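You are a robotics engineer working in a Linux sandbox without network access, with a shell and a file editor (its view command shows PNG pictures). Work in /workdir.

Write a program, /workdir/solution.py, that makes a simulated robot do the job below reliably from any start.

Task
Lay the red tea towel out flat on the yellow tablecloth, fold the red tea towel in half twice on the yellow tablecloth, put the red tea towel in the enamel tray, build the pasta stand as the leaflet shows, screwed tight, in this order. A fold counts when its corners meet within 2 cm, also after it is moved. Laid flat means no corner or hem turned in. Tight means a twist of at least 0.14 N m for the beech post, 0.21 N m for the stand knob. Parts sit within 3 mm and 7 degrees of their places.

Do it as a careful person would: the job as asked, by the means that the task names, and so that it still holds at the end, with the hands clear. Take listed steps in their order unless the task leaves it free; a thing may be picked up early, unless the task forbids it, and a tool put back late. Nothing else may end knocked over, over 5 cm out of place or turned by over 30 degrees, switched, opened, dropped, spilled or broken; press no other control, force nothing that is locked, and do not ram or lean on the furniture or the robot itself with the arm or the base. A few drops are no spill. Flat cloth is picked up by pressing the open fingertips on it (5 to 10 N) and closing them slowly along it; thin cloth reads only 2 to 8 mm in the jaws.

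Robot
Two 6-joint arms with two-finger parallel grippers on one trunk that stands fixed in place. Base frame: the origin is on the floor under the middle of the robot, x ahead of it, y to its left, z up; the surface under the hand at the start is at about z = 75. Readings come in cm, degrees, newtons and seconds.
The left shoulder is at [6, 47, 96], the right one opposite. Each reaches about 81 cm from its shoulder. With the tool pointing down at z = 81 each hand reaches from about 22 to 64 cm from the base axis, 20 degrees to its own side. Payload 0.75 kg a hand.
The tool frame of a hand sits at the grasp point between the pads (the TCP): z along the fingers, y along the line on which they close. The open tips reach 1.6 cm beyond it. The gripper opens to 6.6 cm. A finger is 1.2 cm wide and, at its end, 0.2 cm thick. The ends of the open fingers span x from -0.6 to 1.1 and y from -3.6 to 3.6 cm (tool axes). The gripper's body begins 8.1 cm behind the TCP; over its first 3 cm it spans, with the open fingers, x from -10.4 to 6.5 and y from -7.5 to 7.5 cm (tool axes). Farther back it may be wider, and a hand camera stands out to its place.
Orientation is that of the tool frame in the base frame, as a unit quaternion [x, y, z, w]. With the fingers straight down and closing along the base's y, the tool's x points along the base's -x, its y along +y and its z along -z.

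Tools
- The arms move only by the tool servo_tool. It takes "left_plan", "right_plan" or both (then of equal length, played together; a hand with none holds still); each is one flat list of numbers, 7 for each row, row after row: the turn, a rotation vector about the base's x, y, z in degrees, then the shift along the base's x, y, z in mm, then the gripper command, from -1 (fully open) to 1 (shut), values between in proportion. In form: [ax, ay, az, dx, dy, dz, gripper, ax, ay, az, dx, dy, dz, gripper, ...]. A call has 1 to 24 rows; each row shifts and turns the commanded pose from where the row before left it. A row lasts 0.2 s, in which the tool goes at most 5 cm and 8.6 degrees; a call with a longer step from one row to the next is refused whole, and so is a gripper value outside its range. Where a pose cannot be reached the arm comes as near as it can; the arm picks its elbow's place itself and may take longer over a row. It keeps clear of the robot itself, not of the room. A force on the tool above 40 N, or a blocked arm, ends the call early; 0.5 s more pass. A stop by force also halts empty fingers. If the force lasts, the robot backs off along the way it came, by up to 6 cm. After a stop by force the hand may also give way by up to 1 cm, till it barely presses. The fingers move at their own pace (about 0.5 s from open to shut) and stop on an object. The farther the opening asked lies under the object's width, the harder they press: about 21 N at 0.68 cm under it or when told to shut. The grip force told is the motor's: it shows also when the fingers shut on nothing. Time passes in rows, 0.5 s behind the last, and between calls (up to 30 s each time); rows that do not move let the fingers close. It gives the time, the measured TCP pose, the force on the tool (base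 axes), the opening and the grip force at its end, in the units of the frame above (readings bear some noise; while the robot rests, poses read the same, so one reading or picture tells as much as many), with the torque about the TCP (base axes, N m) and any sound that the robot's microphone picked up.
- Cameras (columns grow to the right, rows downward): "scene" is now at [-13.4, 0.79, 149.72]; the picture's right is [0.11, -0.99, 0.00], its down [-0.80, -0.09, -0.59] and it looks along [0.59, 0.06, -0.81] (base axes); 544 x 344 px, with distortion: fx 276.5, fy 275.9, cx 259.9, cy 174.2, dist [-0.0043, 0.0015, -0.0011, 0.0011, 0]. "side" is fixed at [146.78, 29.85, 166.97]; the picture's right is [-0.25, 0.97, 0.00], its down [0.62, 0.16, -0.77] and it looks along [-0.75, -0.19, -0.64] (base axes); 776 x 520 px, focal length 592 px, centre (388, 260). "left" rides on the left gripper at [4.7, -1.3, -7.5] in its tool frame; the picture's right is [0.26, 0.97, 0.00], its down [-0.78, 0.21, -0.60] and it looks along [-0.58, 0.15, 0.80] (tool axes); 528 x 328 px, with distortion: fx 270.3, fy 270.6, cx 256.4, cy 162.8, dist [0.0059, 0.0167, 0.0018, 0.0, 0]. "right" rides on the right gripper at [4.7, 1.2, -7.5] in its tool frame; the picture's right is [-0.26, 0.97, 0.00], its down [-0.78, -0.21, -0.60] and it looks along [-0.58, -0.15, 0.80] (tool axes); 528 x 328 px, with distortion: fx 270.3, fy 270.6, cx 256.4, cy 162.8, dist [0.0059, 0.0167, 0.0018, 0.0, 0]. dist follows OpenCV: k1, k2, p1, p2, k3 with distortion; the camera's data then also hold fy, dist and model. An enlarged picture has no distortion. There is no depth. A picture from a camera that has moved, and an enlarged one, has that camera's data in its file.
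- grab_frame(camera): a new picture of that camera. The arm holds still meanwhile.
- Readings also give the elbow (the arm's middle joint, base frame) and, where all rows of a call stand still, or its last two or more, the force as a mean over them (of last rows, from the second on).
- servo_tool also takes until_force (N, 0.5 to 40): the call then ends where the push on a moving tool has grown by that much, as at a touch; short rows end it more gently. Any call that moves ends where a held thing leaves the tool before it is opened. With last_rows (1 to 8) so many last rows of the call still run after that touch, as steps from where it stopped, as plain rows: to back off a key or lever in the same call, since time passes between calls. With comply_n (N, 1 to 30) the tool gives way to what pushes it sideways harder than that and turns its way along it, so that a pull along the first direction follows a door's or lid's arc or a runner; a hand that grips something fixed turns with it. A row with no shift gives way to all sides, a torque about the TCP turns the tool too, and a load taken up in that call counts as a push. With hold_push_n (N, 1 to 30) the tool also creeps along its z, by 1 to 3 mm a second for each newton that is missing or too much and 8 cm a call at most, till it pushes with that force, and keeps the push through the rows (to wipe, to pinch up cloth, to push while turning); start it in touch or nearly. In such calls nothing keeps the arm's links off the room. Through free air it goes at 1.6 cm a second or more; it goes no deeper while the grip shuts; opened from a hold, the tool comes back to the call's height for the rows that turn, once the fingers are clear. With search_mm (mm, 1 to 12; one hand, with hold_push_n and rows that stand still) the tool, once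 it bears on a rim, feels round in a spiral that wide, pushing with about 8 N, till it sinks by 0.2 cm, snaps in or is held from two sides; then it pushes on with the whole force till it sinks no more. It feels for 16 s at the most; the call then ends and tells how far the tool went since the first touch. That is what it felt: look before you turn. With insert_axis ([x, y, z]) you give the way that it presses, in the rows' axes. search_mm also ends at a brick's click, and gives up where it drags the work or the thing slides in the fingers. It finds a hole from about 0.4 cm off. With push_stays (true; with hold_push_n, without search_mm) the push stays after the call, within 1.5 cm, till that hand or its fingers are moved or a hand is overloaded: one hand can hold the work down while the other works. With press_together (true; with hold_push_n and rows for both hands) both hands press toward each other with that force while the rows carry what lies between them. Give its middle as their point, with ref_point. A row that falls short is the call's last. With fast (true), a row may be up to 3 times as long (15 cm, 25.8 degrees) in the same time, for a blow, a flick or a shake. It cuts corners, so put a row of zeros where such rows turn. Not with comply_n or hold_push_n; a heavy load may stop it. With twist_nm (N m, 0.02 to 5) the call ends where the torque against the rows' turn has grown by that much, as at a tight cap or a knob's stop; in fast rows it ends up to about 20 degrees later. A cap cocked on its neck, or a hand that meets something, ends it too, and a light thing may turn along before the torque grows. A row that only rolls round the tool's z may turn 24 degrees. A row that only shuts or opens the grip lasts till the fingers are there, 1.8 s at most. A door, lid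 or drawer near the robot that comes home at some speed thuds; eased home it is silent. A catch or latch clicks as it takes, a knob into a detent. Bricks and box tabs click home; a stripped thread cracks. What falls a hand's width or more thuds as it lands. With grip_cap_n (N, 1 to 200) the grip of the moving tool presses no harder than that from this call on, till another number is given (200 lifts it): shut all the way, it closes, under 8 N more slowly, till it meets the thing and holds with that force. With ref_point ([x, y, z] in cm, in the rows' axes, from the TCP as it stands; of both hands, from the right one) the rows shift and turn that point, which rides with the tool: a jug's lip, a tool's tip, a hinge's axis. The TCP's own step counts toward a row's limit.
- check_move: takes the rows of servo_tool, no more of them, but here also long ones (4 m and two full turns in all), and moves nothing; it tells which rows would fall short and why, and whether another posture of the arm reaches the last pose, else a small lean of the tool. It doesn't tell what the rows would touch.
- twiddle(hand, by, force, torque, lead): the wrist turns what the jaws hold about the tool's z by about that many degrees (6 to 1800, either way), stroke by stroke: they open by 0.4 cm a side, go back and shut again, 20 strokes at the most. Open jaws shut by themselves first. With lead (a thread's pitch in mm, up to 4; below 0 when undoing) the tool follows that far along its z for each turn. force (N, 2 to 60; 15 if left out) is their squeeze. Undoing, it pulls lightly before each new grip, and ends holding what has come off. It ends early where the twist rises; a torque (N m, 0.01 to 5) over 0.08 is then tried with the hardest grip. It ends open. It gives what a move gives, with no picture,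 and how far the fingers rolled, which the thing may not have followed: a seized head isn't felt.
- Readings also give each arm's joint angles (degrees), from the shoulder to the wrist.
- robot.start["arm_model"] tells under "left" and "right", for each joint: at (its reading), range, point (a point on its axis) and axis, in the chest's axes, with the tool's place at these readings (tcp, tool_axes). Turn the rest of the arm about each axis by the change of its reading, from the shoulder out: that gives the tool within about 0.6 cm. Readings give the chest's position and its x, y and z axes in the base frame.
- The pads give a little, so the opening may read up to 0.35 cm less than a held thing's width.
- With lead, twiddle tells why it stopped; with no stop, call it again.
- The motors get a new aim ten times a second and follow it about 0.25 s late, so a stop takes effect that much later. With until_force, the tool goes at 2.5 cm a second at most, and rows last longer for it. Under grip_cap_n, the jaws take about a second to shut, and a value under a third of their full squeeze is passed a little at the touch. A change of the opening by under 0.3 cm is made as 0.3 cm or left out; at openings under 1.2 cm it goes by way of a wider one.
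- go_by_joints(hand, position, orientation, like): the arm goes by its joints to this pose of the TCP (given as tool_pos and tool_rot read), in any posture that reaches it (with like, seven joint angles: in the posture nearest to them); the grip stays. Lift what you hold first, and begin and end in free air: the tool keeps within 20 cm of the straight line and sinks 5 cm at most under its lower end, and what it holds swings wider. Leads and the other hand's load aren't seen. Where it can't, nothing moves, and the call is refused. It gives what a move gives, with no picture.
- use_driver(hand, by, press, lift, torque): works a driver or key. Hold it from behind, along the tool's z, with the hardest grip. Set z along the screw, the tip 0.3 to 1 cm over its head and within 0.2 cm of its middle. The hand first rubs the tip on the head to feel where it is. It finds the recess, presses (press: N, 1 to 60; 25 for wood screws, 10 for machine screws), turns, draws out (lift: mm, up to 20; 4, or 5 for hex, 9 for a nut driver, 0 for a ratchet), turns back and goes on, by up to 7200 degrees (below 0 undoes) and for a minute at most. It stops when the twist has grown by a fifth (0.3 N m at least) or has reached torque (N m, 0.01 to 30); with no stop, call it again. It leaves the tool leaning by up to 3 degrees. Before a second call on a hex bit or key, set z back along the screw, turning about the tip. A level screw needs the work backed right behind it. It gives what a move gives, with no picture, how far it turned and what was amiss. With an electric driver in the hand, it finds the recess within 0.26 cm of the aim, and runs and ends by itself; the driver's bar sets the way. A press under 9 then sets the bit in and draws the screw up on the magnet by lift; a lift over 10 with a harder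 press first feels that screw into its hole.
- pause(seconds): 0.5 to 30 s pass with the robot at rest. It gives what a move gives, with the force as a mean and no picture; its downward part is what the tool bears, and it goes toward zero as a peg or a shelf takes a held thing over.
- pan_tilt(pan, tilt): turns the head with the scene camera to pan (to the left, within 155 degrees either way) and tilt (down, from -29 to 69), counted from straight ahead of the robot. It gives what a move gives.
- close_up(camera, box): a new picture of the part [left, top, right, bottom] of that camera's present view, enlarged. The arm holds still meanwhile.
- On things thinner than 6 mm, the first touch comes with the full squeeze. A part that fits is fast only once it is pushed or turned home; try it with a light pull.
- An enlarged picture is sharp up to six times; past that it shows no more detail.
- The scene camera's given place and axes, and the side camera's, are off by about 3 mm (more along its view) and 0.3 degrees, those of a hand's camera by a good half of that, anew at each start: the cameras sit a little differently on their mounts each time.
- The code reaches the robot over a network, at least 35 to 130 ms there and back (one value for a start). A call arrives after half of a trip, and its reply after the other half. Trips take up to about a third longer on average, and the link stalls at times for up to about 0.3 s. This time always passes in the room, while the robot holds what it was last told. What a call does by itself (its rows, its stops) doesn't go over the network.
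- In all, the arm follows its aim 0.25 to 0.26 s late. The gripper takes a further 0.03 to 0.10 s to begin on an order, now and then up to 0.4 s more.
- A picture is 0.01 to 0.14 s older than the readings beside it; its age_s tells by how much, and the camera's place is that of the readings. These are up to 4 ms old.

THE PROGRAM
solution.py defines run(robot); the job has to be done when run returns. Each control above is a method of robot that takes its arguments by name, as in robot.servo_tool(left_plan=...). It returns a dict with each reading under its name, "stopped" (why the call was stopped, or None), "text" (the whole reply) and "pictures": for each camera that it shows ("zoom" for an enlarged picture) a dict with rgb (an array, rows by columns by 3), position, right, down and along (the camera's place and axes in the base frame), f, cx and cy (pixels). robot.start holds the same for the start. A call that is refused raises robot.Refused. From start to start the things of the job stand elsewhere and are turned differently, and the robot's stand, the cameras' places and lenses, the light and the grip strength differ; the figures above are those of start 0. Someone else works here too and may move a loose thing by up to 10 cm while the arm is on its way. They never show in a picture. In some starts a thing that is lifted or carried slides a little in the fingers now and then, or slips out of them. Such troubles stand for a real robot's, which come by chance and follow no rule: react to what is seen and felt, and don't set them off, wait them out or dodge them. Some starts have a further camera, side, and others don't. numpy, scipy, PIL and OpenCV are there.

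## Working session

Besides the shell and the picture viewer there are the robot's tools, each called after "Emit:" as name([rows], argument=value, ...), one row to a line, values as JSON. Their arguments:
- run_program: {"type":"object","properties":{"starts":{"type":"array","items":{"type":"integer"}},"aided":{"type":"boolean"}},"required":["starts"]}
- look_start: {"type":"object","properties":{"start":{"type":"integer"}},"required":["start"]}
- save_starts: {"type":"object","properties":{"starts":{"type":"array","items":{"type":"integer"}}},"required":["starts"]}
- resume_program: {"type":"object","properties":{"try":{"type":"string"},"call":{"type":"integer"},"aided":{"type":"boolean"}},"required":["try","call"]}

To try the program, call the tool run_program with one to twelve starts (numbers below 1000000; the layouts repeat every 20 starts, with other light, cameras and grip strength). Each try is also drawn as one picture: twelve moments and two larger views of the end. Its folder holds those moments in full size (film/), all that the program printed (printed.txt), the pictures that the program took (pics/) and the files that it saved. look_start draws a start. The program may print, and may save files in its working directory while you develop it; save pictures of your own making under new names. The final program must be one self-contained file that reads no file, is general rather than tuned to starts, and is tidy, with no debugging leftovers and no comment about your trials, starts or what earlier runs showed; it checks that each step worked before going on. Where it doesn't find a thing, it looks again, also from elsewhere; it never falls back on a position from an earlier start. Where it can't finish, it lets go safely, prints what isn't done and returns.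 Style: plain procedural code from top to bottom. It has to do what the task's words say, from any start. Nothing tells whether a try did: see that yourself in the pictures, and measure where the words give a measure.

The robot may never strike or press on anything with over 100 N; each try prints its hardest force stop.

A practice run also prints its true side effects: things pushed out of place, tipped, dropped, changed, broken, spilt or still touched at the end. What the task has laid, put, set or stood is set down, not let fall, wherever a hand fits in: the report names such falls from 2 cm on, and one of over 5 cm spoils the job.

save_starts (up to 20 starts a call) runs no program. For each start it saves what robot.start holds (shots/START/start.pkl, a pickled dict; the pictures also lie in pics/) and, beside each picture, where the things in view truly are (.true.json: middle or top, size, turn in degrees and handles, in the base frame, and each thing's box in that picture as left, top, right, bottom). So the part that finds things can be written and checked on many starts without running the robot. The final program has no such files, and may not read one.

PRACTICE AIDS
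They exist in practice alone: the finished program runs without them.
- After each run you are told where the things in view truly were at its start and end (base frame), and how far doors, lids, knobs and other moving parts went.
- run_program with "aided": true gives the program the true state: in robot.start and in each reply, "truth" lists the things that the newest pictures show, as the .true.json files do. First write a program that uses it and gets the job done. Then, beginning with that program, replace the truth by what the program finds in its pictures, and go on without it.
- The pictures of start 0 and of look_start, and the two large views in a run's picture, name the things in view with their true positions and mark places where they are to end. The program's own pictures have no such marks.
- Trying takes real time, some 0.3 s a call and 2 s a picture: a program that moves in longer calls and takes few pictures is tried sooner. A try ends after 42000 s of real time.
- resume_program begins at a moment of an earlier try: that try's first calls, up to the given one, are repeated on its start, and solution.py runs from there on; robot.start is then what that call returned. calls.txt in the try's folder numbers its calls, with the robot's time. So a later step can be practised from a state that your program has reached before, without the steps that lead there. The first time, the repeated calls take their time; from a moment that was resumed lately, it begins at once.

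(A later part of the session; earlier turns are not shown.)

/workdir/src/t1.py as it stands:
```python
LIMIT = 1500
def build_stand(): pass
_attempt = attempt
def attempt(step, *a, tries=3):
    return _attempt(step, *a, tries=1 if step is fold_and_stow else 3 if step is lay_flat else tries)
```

```bash
cd /workdir && sed -n 310,385p src/towel.py; cat src/main.py; cat src/t2.py; cat src/x.py
```

```text
def take_diagonal(towel):
    """Gets two opposite corners out of a heap: what hangs lowest is a corner, and what hangs lowest from a corner is the opposite one."""
    way, by, goal = heading(np.random.uniform(-60, 20)), ORIGIN, on_table(4, 2)
    gather(dict(left=(towel["middle"] - 2.4 * way, way)), 0, HANDS, 5.7)
    for k in range(7):
        tip, inward = draw_out(by)
        if k == 0 or apart(tip, tips("left")) < 36 + 4 * (S["opening"]["left"] > 0.33):
            gather(dict(left=tip_of(see_towel(), heading(190 + 35 * (-1) ** k))), 1, HANDS)
            by = ORIGIN
        elif apart(tip, goal) > 3:
            by = by + goal - tip
        else:
            return gather(dict(right=(tip, heading(np.clip(bearing(inward), -10, 12)))), 1, HANDS)
    raise Failed("no corner of the towel came free")


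def take_corners(towel):
    """Lays the towel down from its diagonal, which shows its other corners, and takes the one next to the right hand's."""
    take_diagonal(towel)
    hs('pinched')
    S["twist"] = dict.fromkeys(HANDS, 0)
    ways = dict(right=((tips("right"), 4), (on_table(6, 4), 26), (on_table(4.5, 2.5), 31)), left=((on_table(41, 14), 8), (on_table(36, 20), 26), (on_table(24, 34), 31)))
    need(carry({hand: [fingertips(hand, *at, 95) for at in way] for hand, way in ways.items()}), "the towel slipped from a hand")
    both([raised(level_pair(4.5, 2.5, 39), 0, 31)], rest=5)
    sv('diag')
    both([raised(level_pair(4.5, 2.5, span), x, height) for span, x, height in ((39, 0, 25), (39, 9, 14), (33, 17, 6))])
    let_go("left")
    aside("left")
    gather(dict(left=tip_of(towel_in(see_table()), heading(215))), 1, HANDS)
    hs('pinched')
    need(carry({"left": [fingertips("left", tips("left") + vec(4, 3, 0), 8, 100)]}), "the towel slipped from the hand")


def fling_out():
    """Hangs the towel by the edge that the hands hold and swings it out onto the tablecloth, so that this edge falls over the table's."""
    pair = level_pair(3.7, 3, min(apart(*both_tips()) - 0.5, 19))
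    both([raised(pair, 8, 14), raised(pair, 8, 28), raised(pair, 0, 37.5)], 3.5)
    pair[1] = pair[0] + vec(-1, spread(TOWEL[1] - 3.5), 0)
    both([raised(pair, 0, 37.5)], 1.5)
    call("pause", seconds=1.0)
    hs('hang'); tw('hang', None, 0)
    both([raised(pair + vec(0, y, 0), x, height) for x, y, height in FLING], 14.5, fast=True)
    let_go(*HANDS)
    attempt(draw_up, TOWEL[0])


def draw_on(corners, by):
    """Draws the towel away from the robot by the middle of its far edge."""
    start = corners[1:3].mean(0) - 1.5 * np.cross(unit(corners[2] - corners[1]), UP)
    stroke([start, start + np.clip(by, 2, 12) * heading(0)])


def draw_up(length):
    """Draws the towel's near edge up over the table's edge, which turns out hems and corners."""
    corners = see_towel()["corners"]
    draw_on(corners, S["edge"] + 2.5 + length * unit(corners[2] - corners[1])[1] - corners[1:3, 0].min())


def inside_corner(corners, k):
    return corners[k] + 2 * (unit(corners[k - 1] - corners[k]) + unit(corners[k - 3] - corners[k]))


def bring_near():
    """Slides the towel till both hands can take its near edge, and returns what is seen of it then."""
    goal = on_table(3.2, 2.6)
    for _ in range(5):
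        towel = see_towel()
        corners = towel["corners"]
        if corners[::3, 0].min() < goal[0] - 1.9:
            draw_on(corners, goal[0] + 1 - corners[::3, 0].min())
        elif apart(corners[0], shoulder("right")) > apart(goal, shoulder("right")) + 1.5 or corners[0, 1] < goal[1] - 1.6:
            stroke(inside_corner(corners, 0) + np.array([ORIGIN, goal - corners[0]]), -np.clip(bearing(corners[1] - corners[0]), -35, 35))
        else:
            return towel
    raise Failed("the towel is not where both hands reach it")



# ---------------------------------------------------------------- the job

def get_ready():
    """Finds the stand's parts, and learns from looking at them where each arm truly is."""
    mount_cameras(S["robot"].start)
    survey()
    for hand in HANDS:
        calibrate(hand, VIEWS[hand])
        log(hand, S['errors'][hand])
        park(hand)
    checkpoint('cal')


def give_up():
    """Sets down what the hands hold, and takes them clear."""
    for hand in HANDS:
        try:
            if S["grip"][hand] < S["opening"][hand] - 0.08 and tips(hand)[2] > TABLE + 2:
                shift(hand, (TABLE + 2 - tips(hand)[2]) * UP, until_force=12)
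            let_go(hand, width=OPEN)
            park(hand, height=min(pose(hand)[0][2] + 6, TABLE + 40))
        except Failed as problem:
            print(f"The {hand} hand stays where it is: {problem}.")


def run(robot):
    setup(robot)
    steps = {get_ready: "finding the things", tidy_towel: "laying the towel flat, folding it twice and putting it in the tray", build_stand: "building the pasta stand"}
    for step, what in list(steps.items()):
        try:
            step()
            del steps[step]
        except Failed as problem:
            log('FAILED', problem); checkpoint('failed')
            print(f"Gave up {what}, because {problem}.")
            give_up()
        if get_ready in steps:
            break
    print(f"Not done: {'; '.join(steps.values())}." if steps else "The folded towel is in the tray and the pasta stand is built.")
LIMIT = 1500
def build_stand(): pass
_attempt = attempt
def attempt(step, *a, tries=3):
    if step is move_tray and a[0] is S.get('home'): return
    return _attempt(step, *a, tries=1 if step is fold_and_stow else 4 if step is lay_flat else 2)
BITE[2], LEAD[2] = [(4.5, 0.3), (5.0, 0.3), (4.5, 0.8), (4.0, 0.4)][START // 20 % 4]
def even_up_on_table():
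    errs('F2'); pat_corners(3); c = see_towel()['corners']; views(c[3], 0)
def even_up_in_tray():
    c = tc(); corner = at_height(c[3], 75.4); pat(corner, heading(-45)); views(corner, 0)
    c = tc()
    if c[3, 0] - c[2, 0] > 1.2:
        middle, yaw = see_tray()
        even_up(middle - 7 * heading(yaw - 90) + 9.5 * heading(yaw) + 0.4 * UP, yaw - 90); pat(at_height(tc()[3], 75.4), heading(-45))
OFF = vec(0.4, 0.25, 0)
def tc():
    t = truth('tea towel'); c = np.array(t['own_corners'])[[1, 2, 3, 0]] + OFF
    return c
def tw(name, seen=None, side=False):
    if side: sv(name)
    try:
        t = truth('tea towel'); c = tc()
        log(name, *[' '.join(f'{v:.1f}' for v in p) + ' |' for p in c], 'open', t['lies_open'], 'top', t['top_z'], '' if seen is None else 'seen ' + ' '.join('-' if p is None else '(%.1f %.1f)' % tuple((p[0] if isinstance(p, tuple) else p)[:2]) for p in seen))
    except Exception as e: log(name, 'no truth', seen)
def errs(name, pairs=((0, 1), (3, 2), (0, 3), (1, 2), (0, 2), (1, 3))):
    t = tc(); log('   ERR', name, *[f"{a}{b}:{np.linalg.norm(t[a] - t[b]):.1f}({(t[a] - t[b])[0]:.1f},{(t[a] - t[b])[1]:.1f})" for a, b in pairs])
def sv(name):
    if not S.get('noside'):
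        try: dump(f"pic_{S['calls']+1:04d}_{name}_s", call('close_up', camera='side', box=[330, 130, 690, 371])['pictures']['zoom']['rgb'])
        except Exception as e: log(e)
def hs(name=''):
    log('   ', name, *[f"{h} {tips(h).round(1)} t{np.degrees(pose(h)[1][2, 1]):.2f} o{S['opening'][h]} F{S['force'][h].round(1)}" for h in S.get('hs', HANDS)])
def fresh(robot):
    old = pickle.loads(zlib.decompress(base64.b64decode(STATE)))
    setup(robot); mount_cameras(robot.start)
    for k in ('errors', 'mount', 'parts'): S[k] = old[k]
    follow(lines({'left': [(shoulder('left') + vec(27, 12, 3), tool(20))], 'right': [(shoulder('right') + vec(22, 33, 3), tool(50))]}, 4.5)); point_head(8, 50)
def again(robot, calls):
    # resume at any call: calibration from the stored state, readings from robot.start
    resume(robot); note(robot.start); S['calls'] = calls
    for h in HANDS:
        S['slack'][h] = np.zeros(6); S['grip'][h] = 0 if S['opening'][h] < 1.5 else S['opening'][h]
def tp(name):
    if name == 'rod':
        h = truth('hub'); rods = [o for o in S['truth'] if 'rod' in o['name'] and o['centre'][2] > 80]
        return h and log('   rods', *[f"{bearing(vec(*o['centre']) - h['centre']):.0f}:{ROD + FACE - apart(o['centre'], h['centre']):.2f}/{o['tilt']}" for o in rods])
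    for o in S['truth']:
        if name in o['name']: log('   true', o['name'], np.array(o['centre']) + OFF, {k: v for k, v in o.items() if k not in ('name', 'centre', 'size', 'box')})
def sz(name, p, r=15):
    try:
        c = prepared(call('grab_frame', camera='side')['pictures']['side']) if 'side' not in S['lens'] else S['lens']['side']
        S['lens']['side'] = c; u = project(c, p); w = max(r * c['f'] / norm(p - c['eye']), 44)
        dump(f"pic_{S['calls']+1:04d}_{name}_s", call('close_up', camera='side', box=[int(u[0] - 1.49 * w), int(u[1] - w), int(u[0] + 1.49 * w), int(u[1] + w)])['pictures']['zoom']['rgb'])
    except Exception as e: log(e)
def text(r): log('   |', ' '.join(l for l in r['text'].split('\n') if not any(k in l for k in ('_tool_', 'elbow', 'joint', 'chest', 'head pan', 'time_s', 'right_')))[:600])
def top_check(pattern, lengths, over):
    c = see_towel()['corners']; total = lengths - 2 * (c[1:3, 0] - S['edge'] + 0.5)
    sides, top = overhang([b[::-1] for b in pattern], total - 0.7 - over)
    log('TOP', top, 'bottom', over, 'total', total, 'sides', sides[:, 1])
def errs(name):
    t = tc(); d = {(a, b): t[a] - t[b] for a, b in ((0, 1), (3, 2), (0, 3), (1, 2), (0, 2), (1, 3))}
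    d = {k: v for k, v in d.items() if norm(v) < 12}; w = max([norm(v) for v in d.values()] + [0]); name += " W%.1f" % w; d = {k: v for k, v in d.items() if len(d) < 6 or k[0] == 0}
    if d: log('   ERR', name, *[f"{a}{b}:{norm(v):.1f}({v[0]:.1f},{v[1]:.1f})" for (a, b), v in d.items()])
def close2(drifts, push, gentle):
    for _ in range(3):
        openings = np.linspace(max(S["opening"][hand] for hand in drifts), 1.9, 9)
        if bear({hand: sum((row((ORIGIN, LEVEL), ((a - b) * drift, LEVEL), b) for a, b in zip(openings, openings[1:])), []) for hand, drift in drifts.items()}, push):
            break
    follow(lines({hand: [(pose(hand)[0] + 0.3 * UP, pose(hand)[1])] for hand in drifts}), rest=0)
    S["grip"].update(dict.fromkeys(drifts, 0))
    call("servo_tool", **{hand + "_plan": still([0]) for hand in drifts})
    hs('shut')
def errs(name):
    t = tc(); d = {(a, b): t[a] - t[b] for a, b in ((0, 1), (3, 2), (0, 3), (1, 2), (0, 2), (1, 3))}
    d = {k: v for k, v in d.items() if norm(v) < 12}; w = max([norm(v) for v in d.values()] + [0]); name += " W%.1f" % w; d = {k: v for k, v in d.items() if len(d) < 6 or k[0] == 0}
    if d: log('   ERR', name, *[f"{a}{b}:{norm(v):.1f}({v[0]:.1f},{v[1]:.1f},{v[2]:.1f})" for (a, b), v in d.items()])
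def film(*names):
    global tw
    tw0 = tw
    def tw(name, *a):
        tw0(name, *a)
        if name in names: look('scene', box_corners((18, 42), (11, 47), (TABLE - 3, TABLE + 3)))
import os
try: START = int(os.getcwd().split('start')[-1])
except ValueError: START = 0
def peek(on):
    if on: look('left')
def views(corner, yaw):
    # the corner stack from two sides
    for a in (-50, -110):
        R = tool(yaw + a); p = at_height(corner, TABLE + 6.5) + 0.0 * heading(yaw + a)
        travel({'left': fingertips('left', p, 5, yaw + a, 0)}, TABLE + 7, opening=OPEN); look('left'); tw('before')
```

```bash
cd /workdir && cat src/core.py; cat src/dev.py; cat build.py mk.sh
```

```text
import cv2
import numpy as np
from scipy import fft
from scipy.optimize import least_squares
from scipy.spatial import ConvexHull
from scipy.spatial.transform import Rotation

# Lengths are in cm and angles in degrees, in the base frame as the scene camera sees it.
HANDS = ("left", "right")
JOINTS = [0, 1, 3, 4, 5, 6]
UP = np.array([0.0, 0.0, 1.0])
ORIGIN = np.zeros(3)
LEVEL = np.eye(3)
TABLE = 75.0
OPEN = 6.6
TIP = 1.6
REACH = 59.5  # from the shoulder to the wrist
PLAY = np.array([0.13, 1.05, 0.36, 0.1, 0.14, 0.12])  # how far each joint trails its aim by friction
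SAG = np.array([0, 1.0, 0, 0, 0, 0])  # how far each joint hangs under its aim
STIFFNESS = np.array([3.0, 10.0, 10.0, 0.7, 2.0, 0.7])  # of the joints, in N cm per square degree

S = {}  # what is known of the robot and the things


class Failed(Exception):
    """A step could not be done."""


def need(done, what):
    if not done:
        raise Failed(what)


def attempt(step, *args, tries=3):
    """Does a step, and begins it again if it fails."""
    for _ in range(tries - 1):
        try:
            return step(*args)
        except Failed as problem:
            print(f"Trying again: {problem}.")
            log('AGAIN', problem)
    return step(*args)


# ---------------------------------------------------------------- geometry

def vec(*a):
    return np.array(a, float)


def unit(v):
    v = np.asarray(v, float)
    return v / (np.linalg.norm(v, axis=-1, keepdims=True) + 1e-12)


def norm(v):
    return float(np.linalg.norm(v))


def rot(v):
    """Rotation matrix of a rotation vector."""
    return cv2.Rodrigues(np.radians(np.asarray(v, float)))[0]


def rotvec(R):
    return Rotation.from_matrix(R).as_rotvec(degrees=True)


def turn_onto(a, b):
    """The smallest rotation that takes the direction a to b."""
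    normal = np.cross(unit(a), unit(b))
    return rot(unit(normal) * angle(a, b))


def angle(a, b):
    return float(np.degrees(np.arccos(np.clip(unit(a) @ unit(b), -1, 1))))


def heading(yaw):
    return vec(np.cos(np.radians(yaw)), np.sin(np.radians(yaw)), 0)


def bearing(v):
    return float(np.degrees(np.arctan2(v[1], v[0])))


def wrap(a, period=360):
    return (a + period / 2) % period - period / 2


def at_height(p, z):
    return vec(p[0], p[1], z)


def apart(a, b):
    """Level distance."""
    return float(np.hypot(a[0] - b[0], a[1] - b[1]))


def tool(yaw, lean=0.0):
    """Fingers down, the hand camera looking toward yaw, the fingers leaning that way by lean."""
    return rot(yaw * UP) @ rot((0, -lean, 0)) @ np.diag([-1.0, 1.0, -1.0])


# ---------------------------------------------------------------- arm model

def forward(hand, q):
    """Tool position, tool axes and Jacobian at the joint angles q, as the motors tell them."""
    m = S["model"][hand]
    R, t = LEVEL, ORIGIN
    axes, points = [], []
    for a, c, d in zip(m["axis"], m["point"], q - m["at"]):
        axes.append(R @ a)
        points.append(R @ c + t)
        turn = rot(a * d)
        R, t = R @ turn, t + R @ (c - turn @ c)
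    p, axes = R @ m["tcp"] + t, np.array(axes)
    return p, R @ m["axes"], np.vstack([np.radians(np.cross(axes, p - np.array(points))).T, axes.T])


def actual(hand, q, errors=None):
    """The same for the real arm: errors holds its joint offsets, its base's shift and tilt, and its sag."""
    e = S["errors"][hand] if errors is None else errors
    upper, fore, wrist = np.sin(np.radians([q[1] + 11, q[1] + q[2], q[1] + q[2] + q[4]]))
    p, R, J = forward(hand, q + e[:6] + vec(0, e[11] * (upper + fore - 1.4) / 2, e[12] * (fore - 1), 0, e[13] * wrist, 0))
    tilt = rot((e[9], e[10], 0))
    return tilt @ (p - shoulder(hand)) + shoulder(hand) + e[6:9], tilt @ R, J


def shoulder(hand):
    return S["model"][hand]["point"][1]


def inverse(hand, p, R, q, model=actual, stiff=0.3):
    """Joint angles near q for a tool pose, and whether they reach it."""
    low, high = S["model"][hand]["range"].T
    weight = vec(1, 1, 1, stiff, stiff, stiff)
    q = np.array(q, float)
    for _ in range(40):
        p0, R0, J = model(hand, q)
        e = np.r_[p - p0, rotvec(R @ R0.T)] * weight
        if norm(e) < 0.002:
            break
        J = J * weight[:, None]
        step = np.linalg.solve(J.T @ J + 1e-4 * np.eye(6), J.T @ e)
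        q = np.clip(q + step * min(1, 20 / (abs(step).max() + 1e-9)), low + 3, high - 3)
    return q, norm(e) < 0.05


def posture(hand, p, R):
    """Joint angles with the elbow up and the wrist bent down for a tool pose, or None."""
    m = S["model"][hand]
    way = bearing(p - 20 * R[:, 2] - shoulder(hand))
    base = m["at"][0] + wrap(way - bearing(m["point"][4] - shoulder(hand))) * np.sign(m["axis"][0][2])
    seeds = [vec(base, 25, 70, 0, 70, roll) for roll in range(-150, 151, 30)]
    q, reached = inverse(hand, p, R, min(seeds, key=lambda s: norm(rotvec(forward(hand, s)[1] @ R.T))))
    return q if reached and q[2] > 24 and q[4] > 12 and abs(q[3]) < 110 else None


def setup(robot):
    start = robot.start
    S.clear()
    S.update(robot=robot, model={}, errors={}, mount={}, lens={}, q={}, slack={}, grip={}, opening={}, force={}, sights={}, held={},
             built=[], filled=[], strays=set())
    origin, axes = vec(*start["chest position"]), np.array(start["chest axes"], float).T
    for hand in HANDS:
        m = start["arm_model"][hand]
        S["model"][hand] = dict(
            at=vec(*m["at"])[JOINTS], range=np.array(m["range"])[JOINTS],
            point=np.array(m["point"])[JOINTS] @ axes.T + origin, axis=unit(np.array(m["axis"])[JOINTS] @ axes.T),
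            tcp=axes @ m["tcp"] + origin, axes=Rotation.from_matrix(axes @ np.array(m["tool_axes"]).T).as_matrix())
        S["errors"][hand], S["slack"][hand], S["sights"][hand] = np.zeros(14), np.zeros(6), []
        S["grip"][hand] = start[hand + "_opening"]
    note(start)
    S["aim"] = {hand: forward(hand, S["q"][hand])[1] for hand in HANDS}


def note(reply):
    """Keeps the readings of a reply; the joint angles are sharpened by the finer tool readings."""
    for hand in HANDS:
        if hand + "_tool_pos" in reply:
            q = vec(*reply[hand + "_joint angles"])[JOINTS]
            p, R, J = forward(hand, q)
            e = np.r_[reply[hand + "_tool_pos"] - p, rotvec(Rotation.from_quat(reply[hand + "_tool_rot"]).as_matrix() @ R.T)]
            weight = vec(5, 5, 5, 1, 1, 1)
            J = J * weight[:, None]
            S["q"][hand] = q + np.linalg.solve(J.T @ J + np.eye(6), J.T @ (e * weight))
            S["opening"][hand] = reply[hand + "_opening"]
            S["force"][hand] = vec(*reply.get(hand + "_mean force", reply[hand + "_contact_force"]))
            S["reply"] = reply
    return reply


def track(reply, args):
    """Follows how the tools are told to stand; a stop sets the aim of both arms to where they are."""
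    for hand in HANDS:
        for turn in np.reshape(args.get(hand + "_plan", []), (-1, 7))[:, :3]:
            S["aim"][hand] = rot(turn) @ S["aim"][hand]
        if reply.get("stopped"):
            S["aim"][hand], S["slack"][hand] = forward(hand, S["q"][hand])[1], np.zeros(6)
    return reply


def call(name, **args):
    try:
        return track(note(getattr(S["robot"], name)(**args)), args)
    except S["robot"].Refused as problem:
        raise Failed(f"the robot refused a call ({problem})") from problem


def pose(hand):
    return actual(hand, S["q"][hand])[:2]


# ---------------------------------------------------------------- moving

def row(a, b, opening, share=1.0):
    """A row of servo_tool that goes that share of the way from the aim a to the aim b."""
    turn, shift = rotvec(b[1] @ a[1].T), 10 * (b[0] - a[0])
    return [float(v) for v in (*turn * share, *shift * share, np.clip(1 - 2 * opening / OPEN, -1, 1))]


def still(openings):
    """Rows in which only the fingers move."""
    return sum((row((ORIGIN, LEVEL), (ORIGIN, LEVEL), opening) for opening in openings), [])


def go_to(hand, q):
    """Takes the arm to these joint angles by its joints; after this it is known exactly how the tool is aimed."""
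    p, R, _ = forward(hand, q - SAG)
    call("go_by_joints", hand=hand, position=p.tolist(), orientation=Rotation.from_matrix(R).as_quat().tolist(), like=np.insert(q, 2, 0).tolist())
    S["aim"][hand], S["slack"][hand] = R, np.zeros(6)


def follow(ways, openings=None, rest=1, free=True, **options):
    """Takes the arms along ways, {hand: [joint angles, ...]}, in step, leading each joint by its friction.

    With free false, what an arm falls short of its way is remembered as the push that it keeps up.
    """
    S["grip"].update(openings or {})
    targets, runs, plans, size = {}, {}, {hand: [] for hand in ways}, 3 if options.get("fast") else 1
    for hand, way in ways.items():
        q, slack, run = S["q"][hand], S["slack"][hand], np.zeros(6)
        targets[hand] = [q + slack]
        for k, step in enumerate(way):
            slack = np.clip(np.clip(slack, -PLAY, PLAY) + PLAY * (step - q) / 0.03, -PLAY, PLAY)
            targets[hand] += [q + slack] * (k == 0) + [step + slack]
            q, run = step, run * (run * (step - q) >= 0) + step - q
        runs[hand] = run
    aims = {hand: [forward(hand, q) for q in qs] for hand, qs in targets.items()}
    if all(abs(qs[1] - qs[0]).max() < 0.5 for qs in targets.values()):
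        aims = {hand: poses[:1] + poses[2:] for hand, poses in aims.items()}
    for k in range(1, min(map(len, aims.values()))):
        whole = [row(poses[k - 1], poses[k], 0) for poses in aims.values()]
        n = int(max(max(norm(r[:3]) / 8.4, norm(r[3:6]) / 49) for r in whole) / size) + 1
        for hand, poses in aims.items():
            plans[hand] += row(poses[k - 1], poses[k], S["grip"][hand], 1 / n) * n
    plans = {hand + "_plan": rows + still([S["grip"][hand]] * rest) for hand, rows in plans.items()}
    for first in range(0, min(map(len, plans.values())), 24 * 7):
        reply = call("servo_tool", **{name: rows[first:first + 24 * 7] for name, rows in plans.items()}, **options)
        if reply["stopped"]:
            break
    for hand, run in runs.items():
        slack = targets[hand][-1] - S["q"][hand]
        followed = (abs(run) > 0.7) | ((S["q"][hand] - ways[hand][-1] + run) * np.sign(run) > 0.1) & (abs(run) > 0.03)
        if not reply["stopped"]:
            S["slack"][hand] = np.where(followed, PLAY * np.sign(run), np.clip(slack, -PLAY, PLAY)) if free else slack
        if S["q"][hand][2] < 17:  # a straight elbow might go on to bend the wrong way
            log('STRAIGHT', hand, S["q"][hand], ways[hand][-1])
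            go_to(hand, ways[hand][-1] + max(32 - ways[hand][-1][2], 0) * vec(0, -0.5, 1, 0, -0.5, 0))
    return reply


def lines(paths, step=3.0):
    """Joint angles along straight lines from where the tools are through their poses, {hand: [(p, R), ...]}, in step."""
    paths = {hand: [pose(hand), *poses] for hand, poses in paths.items()}
    ways = {hand: [S["q"][hand]] for hand in paths}
    for leg in range(1, min(map(len, paths.values()))):
        legs = {hand: (*path[leg - 1], path[leg][0] - path[leg - 1][0], rotvec(path[leg][1] @ path[leg - 1][1].T)) for hand, path in paths.items()}
        n = int(max(max(norm(by) / step, norm(turn) / min(max(7.5, 1.6 * step), 4 * step)) for _, _, by, turn in legs.values())) + 1
        for hand, (p, R, by, turn) in legs.items():
            for k in range(1, n + 1):
                q, reached = inverse(hand, p + by * k / n, rot(turn * k / n) @ R, ways[hand][-1])
                if not reached and norm(actual(hand, q)[0] - p - by * k / n) > 0.7:
                    raise Failed(f"the {hand} arm does not reach {np.round(p + by).tolist()}")
                ways[hand].append(q)
    return {hand: way[1:] for hand, way in ways.items()}


def carry(paths, step=2.5, least=0.08, **options):
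    """Takes what the hands hold along their paths, and tells whether they still hold it."""
    ways = lines(paths, step)
    for _ in range(4):
        stopped = follow(ways, **options)["stopped"]
        if not stopped or min(S["opening"][hand] for hand in ways) < least:
            break
        done = int(np.argmin(sum(np.linalg.norm(np.array(way) - S["q"][hand], axis=1) for hand, way in ways.items())))
        ways = {hand: way[min(done + 1, len(way) - 1):] for hand, way in ways.items()}
    return min(S["opening"][hand] for hand in ways) >= least


def straight(hand, poses, step=3.0):
    return lines({hand: poses}, step)[hand]


def move(hand, p, R=None, step=3.0, opening=None, **options):
    R = pose(hand)[1] if R is None else R
    return follow({hand: straight(hand, [(np.array(p, float), R)], step)}, None if opening is None else {hand: opening}, **options)


def shift(hand, by, **options):
    return move(hand, pose(hand)[0] + by, **options)


def drawn_in(hand, p, R, spare=1.0):
    """The point p, drawn level toward the shoulder as far as it takes to reach it."""
    arm = p - 20 * R[:, 2] - shoulder(hand)
    room = np.sqrt((REACH - spare) ** 2 - arm[2] ** 2)
    return p - at_height(arm, 0) * max(0, 1 - room / apart(arm, ORIGIN))


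def column(hand, q, height, step):
    """Joint angles that take the tool straight up from where it is at q to height."""
    p, R, _ = actual(hand, q)
    way = [q]
    for z in np.linspace(p[2], height, int(max(height - p[2], 0) / step + 0.9) + 1)[1:]:
        way.append(inverse(hand, drawn_in(hand, at_height(p, z), R), R, way[-1])[0])
    return way


def route(hand, p, R, height, step):
    """Joint angles that take the tool up to height, across by the joints, and down to the pose."""
    goal = posture(hand, np.array(p, float), R)
    if goal is None:
        raise Failed(f"the {hand} arm does not reach {np.round(p).tolist()}")
    way, down = column(hand, S["q"][hand], height, step), column(hand, goal, height, step)[::-1]
    q0, a, b = way[-1], actual(hand, way[-1])[0], actual(hand, down[0])[0]
    n = int(max(1.2 * norm(b - a) / step, abs(down[0] - q0).max() / (2 * step))) + 1
    for k in range(1, n + 1):
        q = q0 + (down[0] - q0) * k / n
        here, axes, _ = actual(hand, q)
        way.append(inverse(hand, at_height(here, max(here[2], a[2] + (b[2] - a[2]) * k / n)), axes, q)[0])
    return way[1:] + down[1:]


def together(ways, openings=None, **options):
    """Follows ways of unequal length."""
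    n = max(map(len, ways.values()))
    return follow({hand: way + way[-1:] * (n - len(way)) for hand, way in ways.items()}, openings, **options)


def travel(goals, height=0.0, step=4.5, opening=None, **options):
    """Takes the tools through free air, at height or above, to their poses, {hand: (p, R)}."""
    openings = None if opening is None else dict.fromkeys(goals, opening)
    reply = together({hand: route(hand, p, R, height, step) for hand, (p, R) in goals.items()}, openings, **options)
    need(not reply["stopped"], "an arm was stopped on its way")


def rise(hands, height, step=4.0, **options):
    return together({hand: column(hand, S["q"][hand], height, step) for hand in hands}, **options)


def settle(hand, p, R, within=0.06, point=ORIGIN, tries=6, along=ORIGIN):
    """Brings the tool, and most exactly its point (tool axes), to the pose against the joints' friction; errors along matter less."""
    scale = LEVEL - 0.75 * np.outer(along, along)
    for _ in range(tries):
        here, axes, J = actual(hand, S["q"][hand])
        off, turned = p + R @ point - here - axes @ point, rotvec(R @ axes.T)
        if norm(scale @ off) < within and norm(turned) < 0.6 + 3 * within:
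            return True
        if norm(off) > 0.8 or norm(turned) > 2:
            move(hand, p, R, step=0.8)
            continue
        J = np.vstack([scale @ (J[:3] + np.radians(np.cross(J[3:].T, axes @ point)).T), 0.06 * J[3:]])
        wanted, best = np.r_[scale @ off, 0.06 * turned], None
        for choice in range(1, 64):
            used = np.array([choice >> j & 1 for j in range(6)], bool)
            step = np.zeros(6)
            step[used] = np.linalg.lstsq(J[:, used], wanted, rcond=None)[0]
            doubt = 0.04 + np.maximum(0.14 - abs(step), 0) + 0.08 * abs(np.sign(step) * PLAY - S["slack"][hand])
            cost = norm(J @ step - wanted) ** 2 + norm(doubt * used * np.linalg.norm(J, axis=0)) ** 2
            if best is None or cost < best[0]:
                best = cost, step
        follow({hand: [S["q"][hand] + best[1]]})
    return False


def reach(goals, within=0.4, step=3.0, **options):
    """Moves straight to the poses, {hand: (p, R)}, and moves on if the soft joints leave a tool short of its pose."""
    for _ in range(3):
        reply = follow(lines({hand: [goal] for hand, goal in goals.items()}, step), **options)
        goals = {hand: goal for hand, goal in goals.items() if norm(pose(hand)[0] - goal[0]) > within}
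        if reply["stopped"] or not goals:
            break
    return reply


def pushed(hand, way):
    """Notes that the joints are loaded by a push of the tool along way."""
    torque = actual(hand, S["q"][hand])[2][:3].T @ unit(way)
    S["slack"][hand] = PLAY * np.clip(torque / 0.1, -1, 1)


def bias(hand, push):
    """Takes the lead out of the joints and sets their aims so that the tool pushes with that force where it is."""
    q = S["q"][hand]
    aim = q + actual(hand, q)[2][:3].T @ push / STIFFNESS
    rows = row(forward(hand, q + S["slack"][hand]), forward(hand, aim), S["grip"][hand])
    if not call("servo_tool", **{hand + "_plan": rows})["stopped"]:
        S["slack"][hand] = aim - S["q"][hand]


def grip(hand, opening, **options):
    """Moves only the fingers, and returns the opening that they reach."""
    S["grip"][hand] = opening
    call("servo_tool", **{hand + "_plan": still([opening] * 2)}, **options)
    return S["opening"][hand]


import pickle, base64, zlib, traceback, time
np.set_printoptions(precision=2, suppress=True, linewidth=200)
T0 = time.time()
def log(*a):
    with open('log.txt', 'a') as f:
        print(f"[{S.get('reply', {}).get('time_s', 0):.0f}#{S.get('calls', 0)} {time.time()-T0:.0f}]", *[round(x, 2) if isinstance(x, float) else x for x in a], file=f)
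def lean_copy(x):
    if isinstance(x, dict):
        return {k: lean_copy(v) for k, v in x.items() if k not in ('robot', 'pictures', 'truth') and not isinstance(k, tuple) and not (k == 'rgb' and 'eye' in x)}
    if isinstance(x, list): return [lean_copy(v) for v in x]
    return x
def checkpoint(name):
    pickle.dump(lean_copy(S), open(f'cp_{name}.pkl', 'wb')); log('checkpoint', name)
def dump(name, x):
    pickle.dump(x, open(name + '.pkl', 'wb'))
LIMIT = 900
_call = call
def call(name, **args):
    if time.time() - T0 > LIMIT: checkpoint('limit'); raise RuntimeError('time limit')
    r = _call(name, **args)
    S['calls'] = S.get('calls', 0) + 1
    if 'truth' in r: S['truth'] = r['truth']
    if r.get('stopped'): log('  stopped:', name, str(r['stopped'])[:150])
    return r
def truth(name=None):
    t = S['truth']; t = t['things'] if isinstance(t, dict) else t
    return t if name is None else next((o for o in t if name in o['name']), None)
def resume(robot):
    if not STATE: return False
    S.clear(); S.update(pickle.loads(zlib.decompress(base64.b64decode(STATE)))); S['robot'] = robot
    S.setdefault('held', {}); S.setdefault('built', []); S.setdefault('filled', []); S.setdefault('strays', set()); S.setdefault('aim', {h: forward(h, S['q'][h] + S['slack'][h])[1] for h in HANDS})
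    return True
def keep(name, pic):
    dump(f"pic_{S['calls']:04d}_{name}", {k: v for k, v in pic.items() if not isinstance(k, tuple)})
    return pic
_look = look
def look(camera, *a, **k):
    return keep(camera, _look(camera, *a, **k))
_follow = follow
def follow(ways, *a, **k):
    before = {h: (S['q'][h].copy(), S['slack'][h].copy()) for h in ways}
    r = _follow(ways, *a, **k)
    with open('moves.pkl', 'ab') as f:
        pickle.dump((S['calls'], before, {h: np.array(w) for h, w in ways.items()}, {h: (S['q'][h], S['slack'][h], S['force'][h], r[h + '_moment']) for h in ways}, k), f)
    return r
def text2(r):
    for l in r['text'].split('\n'):
        if any(k in l.lower() for k in ('sound', 'click', 'crack', 'thud', 'heard')): log('   |', l[:200])
def begin(robot, hands=HANDS):
    if resume(robot): return
    setup(robot); mount_cameras(robot.start); survey()
    log({k: v[0] for k, v in S['parts'].items()})
    for hand in hands:
        r = calibrate(hand, VIEWS[hand]); log(hand, len(r) // 6, S['errors'][hand], float(np.sqrt((r ** 2).mean())))
        park(hand)
    checkpoint('cal')
import sys,zlib,base64,pickle
# build.py exp [checkpoint.pkl]
parts=['core','vision','parts','cloth','towel','stand','main']
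import os
s=''.join(open(f'src/{p}.py').read() for p in parts if os.path.exists(f'src/{p}.py'))
if len(sys.argv)>1:
    st=''
    if len(sys.argv)>2:
        raw=open(sys.argv[2],'rb').read();st=base64.b64encode(zlib.compress(raw)).decode();print('call',pickle.loads(raw)['calls'])
    s+=open('src/dev.py').read()+f'STATE={st!r}\n'+open(f'src/{sys.argv[1]}.py').read()
open('solution.py','w').write(s);compile(s,'solution.py','exec')
#!/bin/sh
# mk.sh EXP [cp]: x.py + exp
cat src/x.py src/$1.py > src/_e.py && python3 build.py _e ${2:-runs/011_start0/cp_cal.pkl}
```

```bash
cd /workdir && cat bs.py; python3 bs.py 147; ls runs | grep '^147'; grep -v 'bear\|spread\|exact' runs/147_start62/log.txt 2>/dev/null | cut -c1-190 | tail -80
```

```text
# batch summary: bs.py RUN
import glob,re,sys
for d in sorted(glob.glob('/workdir/runs/%s_*'%sys.argv[1]),key=lambda s:int(s.split('start')[1])):
    try: L=open(d+'/log.txt').read().split('\n')
    except: print(d,'no log'); continue
    out=[];w=''
    for l in L:
        m=re.search(r'ERR (\w+) W([\d.]+)',l)
        if m:
            w=m.group(2)
            if m.group(1) in('BEFORE',): out.append('j'+w)
            if m.group(1) in('IN','END','START','F2','PATTED'): out.append(m.group(1)[:2].lower()+':'+w)
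            if m.group(1)=='now' and float(w)>0: out.append(w)
        if ' hang ' in l and 'left' in l: out.append('shake')
        m=re.search(r'#(\d+) \d+\] checkpoint (flat|fold1|turned|fold2|lined|in|limit)',l)
        if m: out.append('|'+m.group(2)+'#'+m.group(1))
        m=re.search(r'#(\d+) \d+\] (AGAIN|FAILED) (.*)',l)
        if m: out.append('<%s#%s %s>'%(m.group(2)[0],m.group(1),m.group(3).replace('the ','')[:32]))
        if 'stopped:' in l: out.append('!')
    p=open(d+'/printed.txt').read()
    print(d.split('_')[-1],' '.join(out),L[-2].split(']')[0]+']',p.strip().split('\n')[-1][:100] if 'Traceback' in p else '')
start22 shake <A#112 towel does not lie flat> shake <A#144 towel does not lie flat> shake |flat#180 |fold1#234 1.5 pa:0.7 pa:0.7 |turned#259 0.7 |fold2#332 f2:4.0 pa:4.0 4.0 |lined#358 st:4.0 in:4.7 |in#378 pa:4.7 <A#386 left arm does not reach [60.0, 2> pa:4.7 <F#394 left arm does not reach [60.0, 2> [722#394 1173] 
start25 ! shake <A#99 towel does not lie flat> shake |flat#131 |fold1#202 2.7 pa:2.6 pa:2.6 |turned#227 2.6 |fold2#290 f2:8.4 pa:8.4 8.4 <A#306 towel does not lie evenly> 8.4 <F#307 towel does not lie evenly> [547#307 941] 
start29 shake <A#109 towel does not lie flat> shake <A#140 towel does not lie flat> shake |flat#171 |fold1#234 0.8 pa:0.6 pa:0.5 |turned#259 0.5 |fold2#324 f2:2.0 pa:2.0 2.0 |lined#350 st:2.0 in:2.6 |in#369 pa:2.6 j2.6 pa:3.8 en:3.8 [704#396 1215] 
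start43 shake |flat#97 |fold1#164 1.7 pa:1.3 pa:1.0 |turned#189 1.0 |fold2#263 f2:3.2 pa:3.2 3.2 <A#279 towel does not lie evenly> 3.2 <F#280 towel does not lie evenly> [496#280 825] 
start46 shake <A#100 towel does not lie flat> ! shake |flat#135 |fold1#188 1.7 pa:1.2 pa:1.2 |turned#213 1.2 |fold2#274 f2:2.5 pa:2.1 2.1 |lined#300 st:2.1 in:2.7 |in#319 pa:2.7 en:2.7 [580#329 1030] 
start47 shake <A#102 towel does not lie flat> <A#147 towel is not where both hands re> shake |flat#182 |fold1#239 1.4 pa:0.7 pa:0.7 |turned#264 0.7 |fold2#329 f2:3.6 pa:3.6 3.6 |lined#355 <A#359 tray is not to be seen> <F#364 tray is not to be seen> [638#364 1055] 
start60 shake |flat#97 |fold1#151 1.5 pa:1.0 pa:1.0 |turned#176 1.0 |fold2#243 f2:2.4 pa:2.4 2.4 |lined#269 st:2.4 in:3.0 |in#289 pa:3.1 j3.1 pa:2.6 en:2.6 [572#314 944] 
start64 shake <A#101 towel does not lie flat> shake |flat#144 |fold1#198 1.4 pa:0.7 pa:0.7 |turned#223 0.7 |fold2#273 f2:2.7 pa:2.4 2.4 |lined#299 st:2.4 in:2.7 |in#319 pa:2.7 j2.7 pa:2.5 en:2.5 [621#346 1007] 
start68 shake |flat#101 |fold1#161 1.7 pa:0.9 pa:1.0 |turned#186 1.0 |fold2#254 f2:3.1 pa:2.9 2.8 |lined#280 st:2.8 in:3.0 |in#299 pa:3.0 j2.9 pa:2.6 en:2.6 [592#326 1005] 
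start80 shake <A#97 towel does not lie flat> shake |flat#130 |fold1#184 1.2 pa:0.9 pa:0.9 |turned#209 0.9 |fold2#261 f2:2.6 pa:2.3 2.3 <A#277 towel does not lie evenly> 2.3 <F#278 towel does not lie evenly> [488#278 831] 
start81 shake <A#100 towel does not lie flat> shake |flat#134 <A#156 right arm does not reach [40.0, > <F#158 towel does not lie evenly> [278#158 434] 
start84 shake <A#101 towel does not lie flat> ! shake |flat#145 |fold1#196 2.8 pa:0.8 pa:0.8 |turned#221 0.8 |fold2#276 f2:3.6 pa:3.6 3.6 <A#292 towel does not lie evenly> 3.6 <F#293 towel does not lie evenly> [517#293 880] 
147_start22
147_start25
147_start29
147_start43
147_start46
147_start47
147_start60
147_start64
147_start68
147_start80
147_start81
147_start84
```

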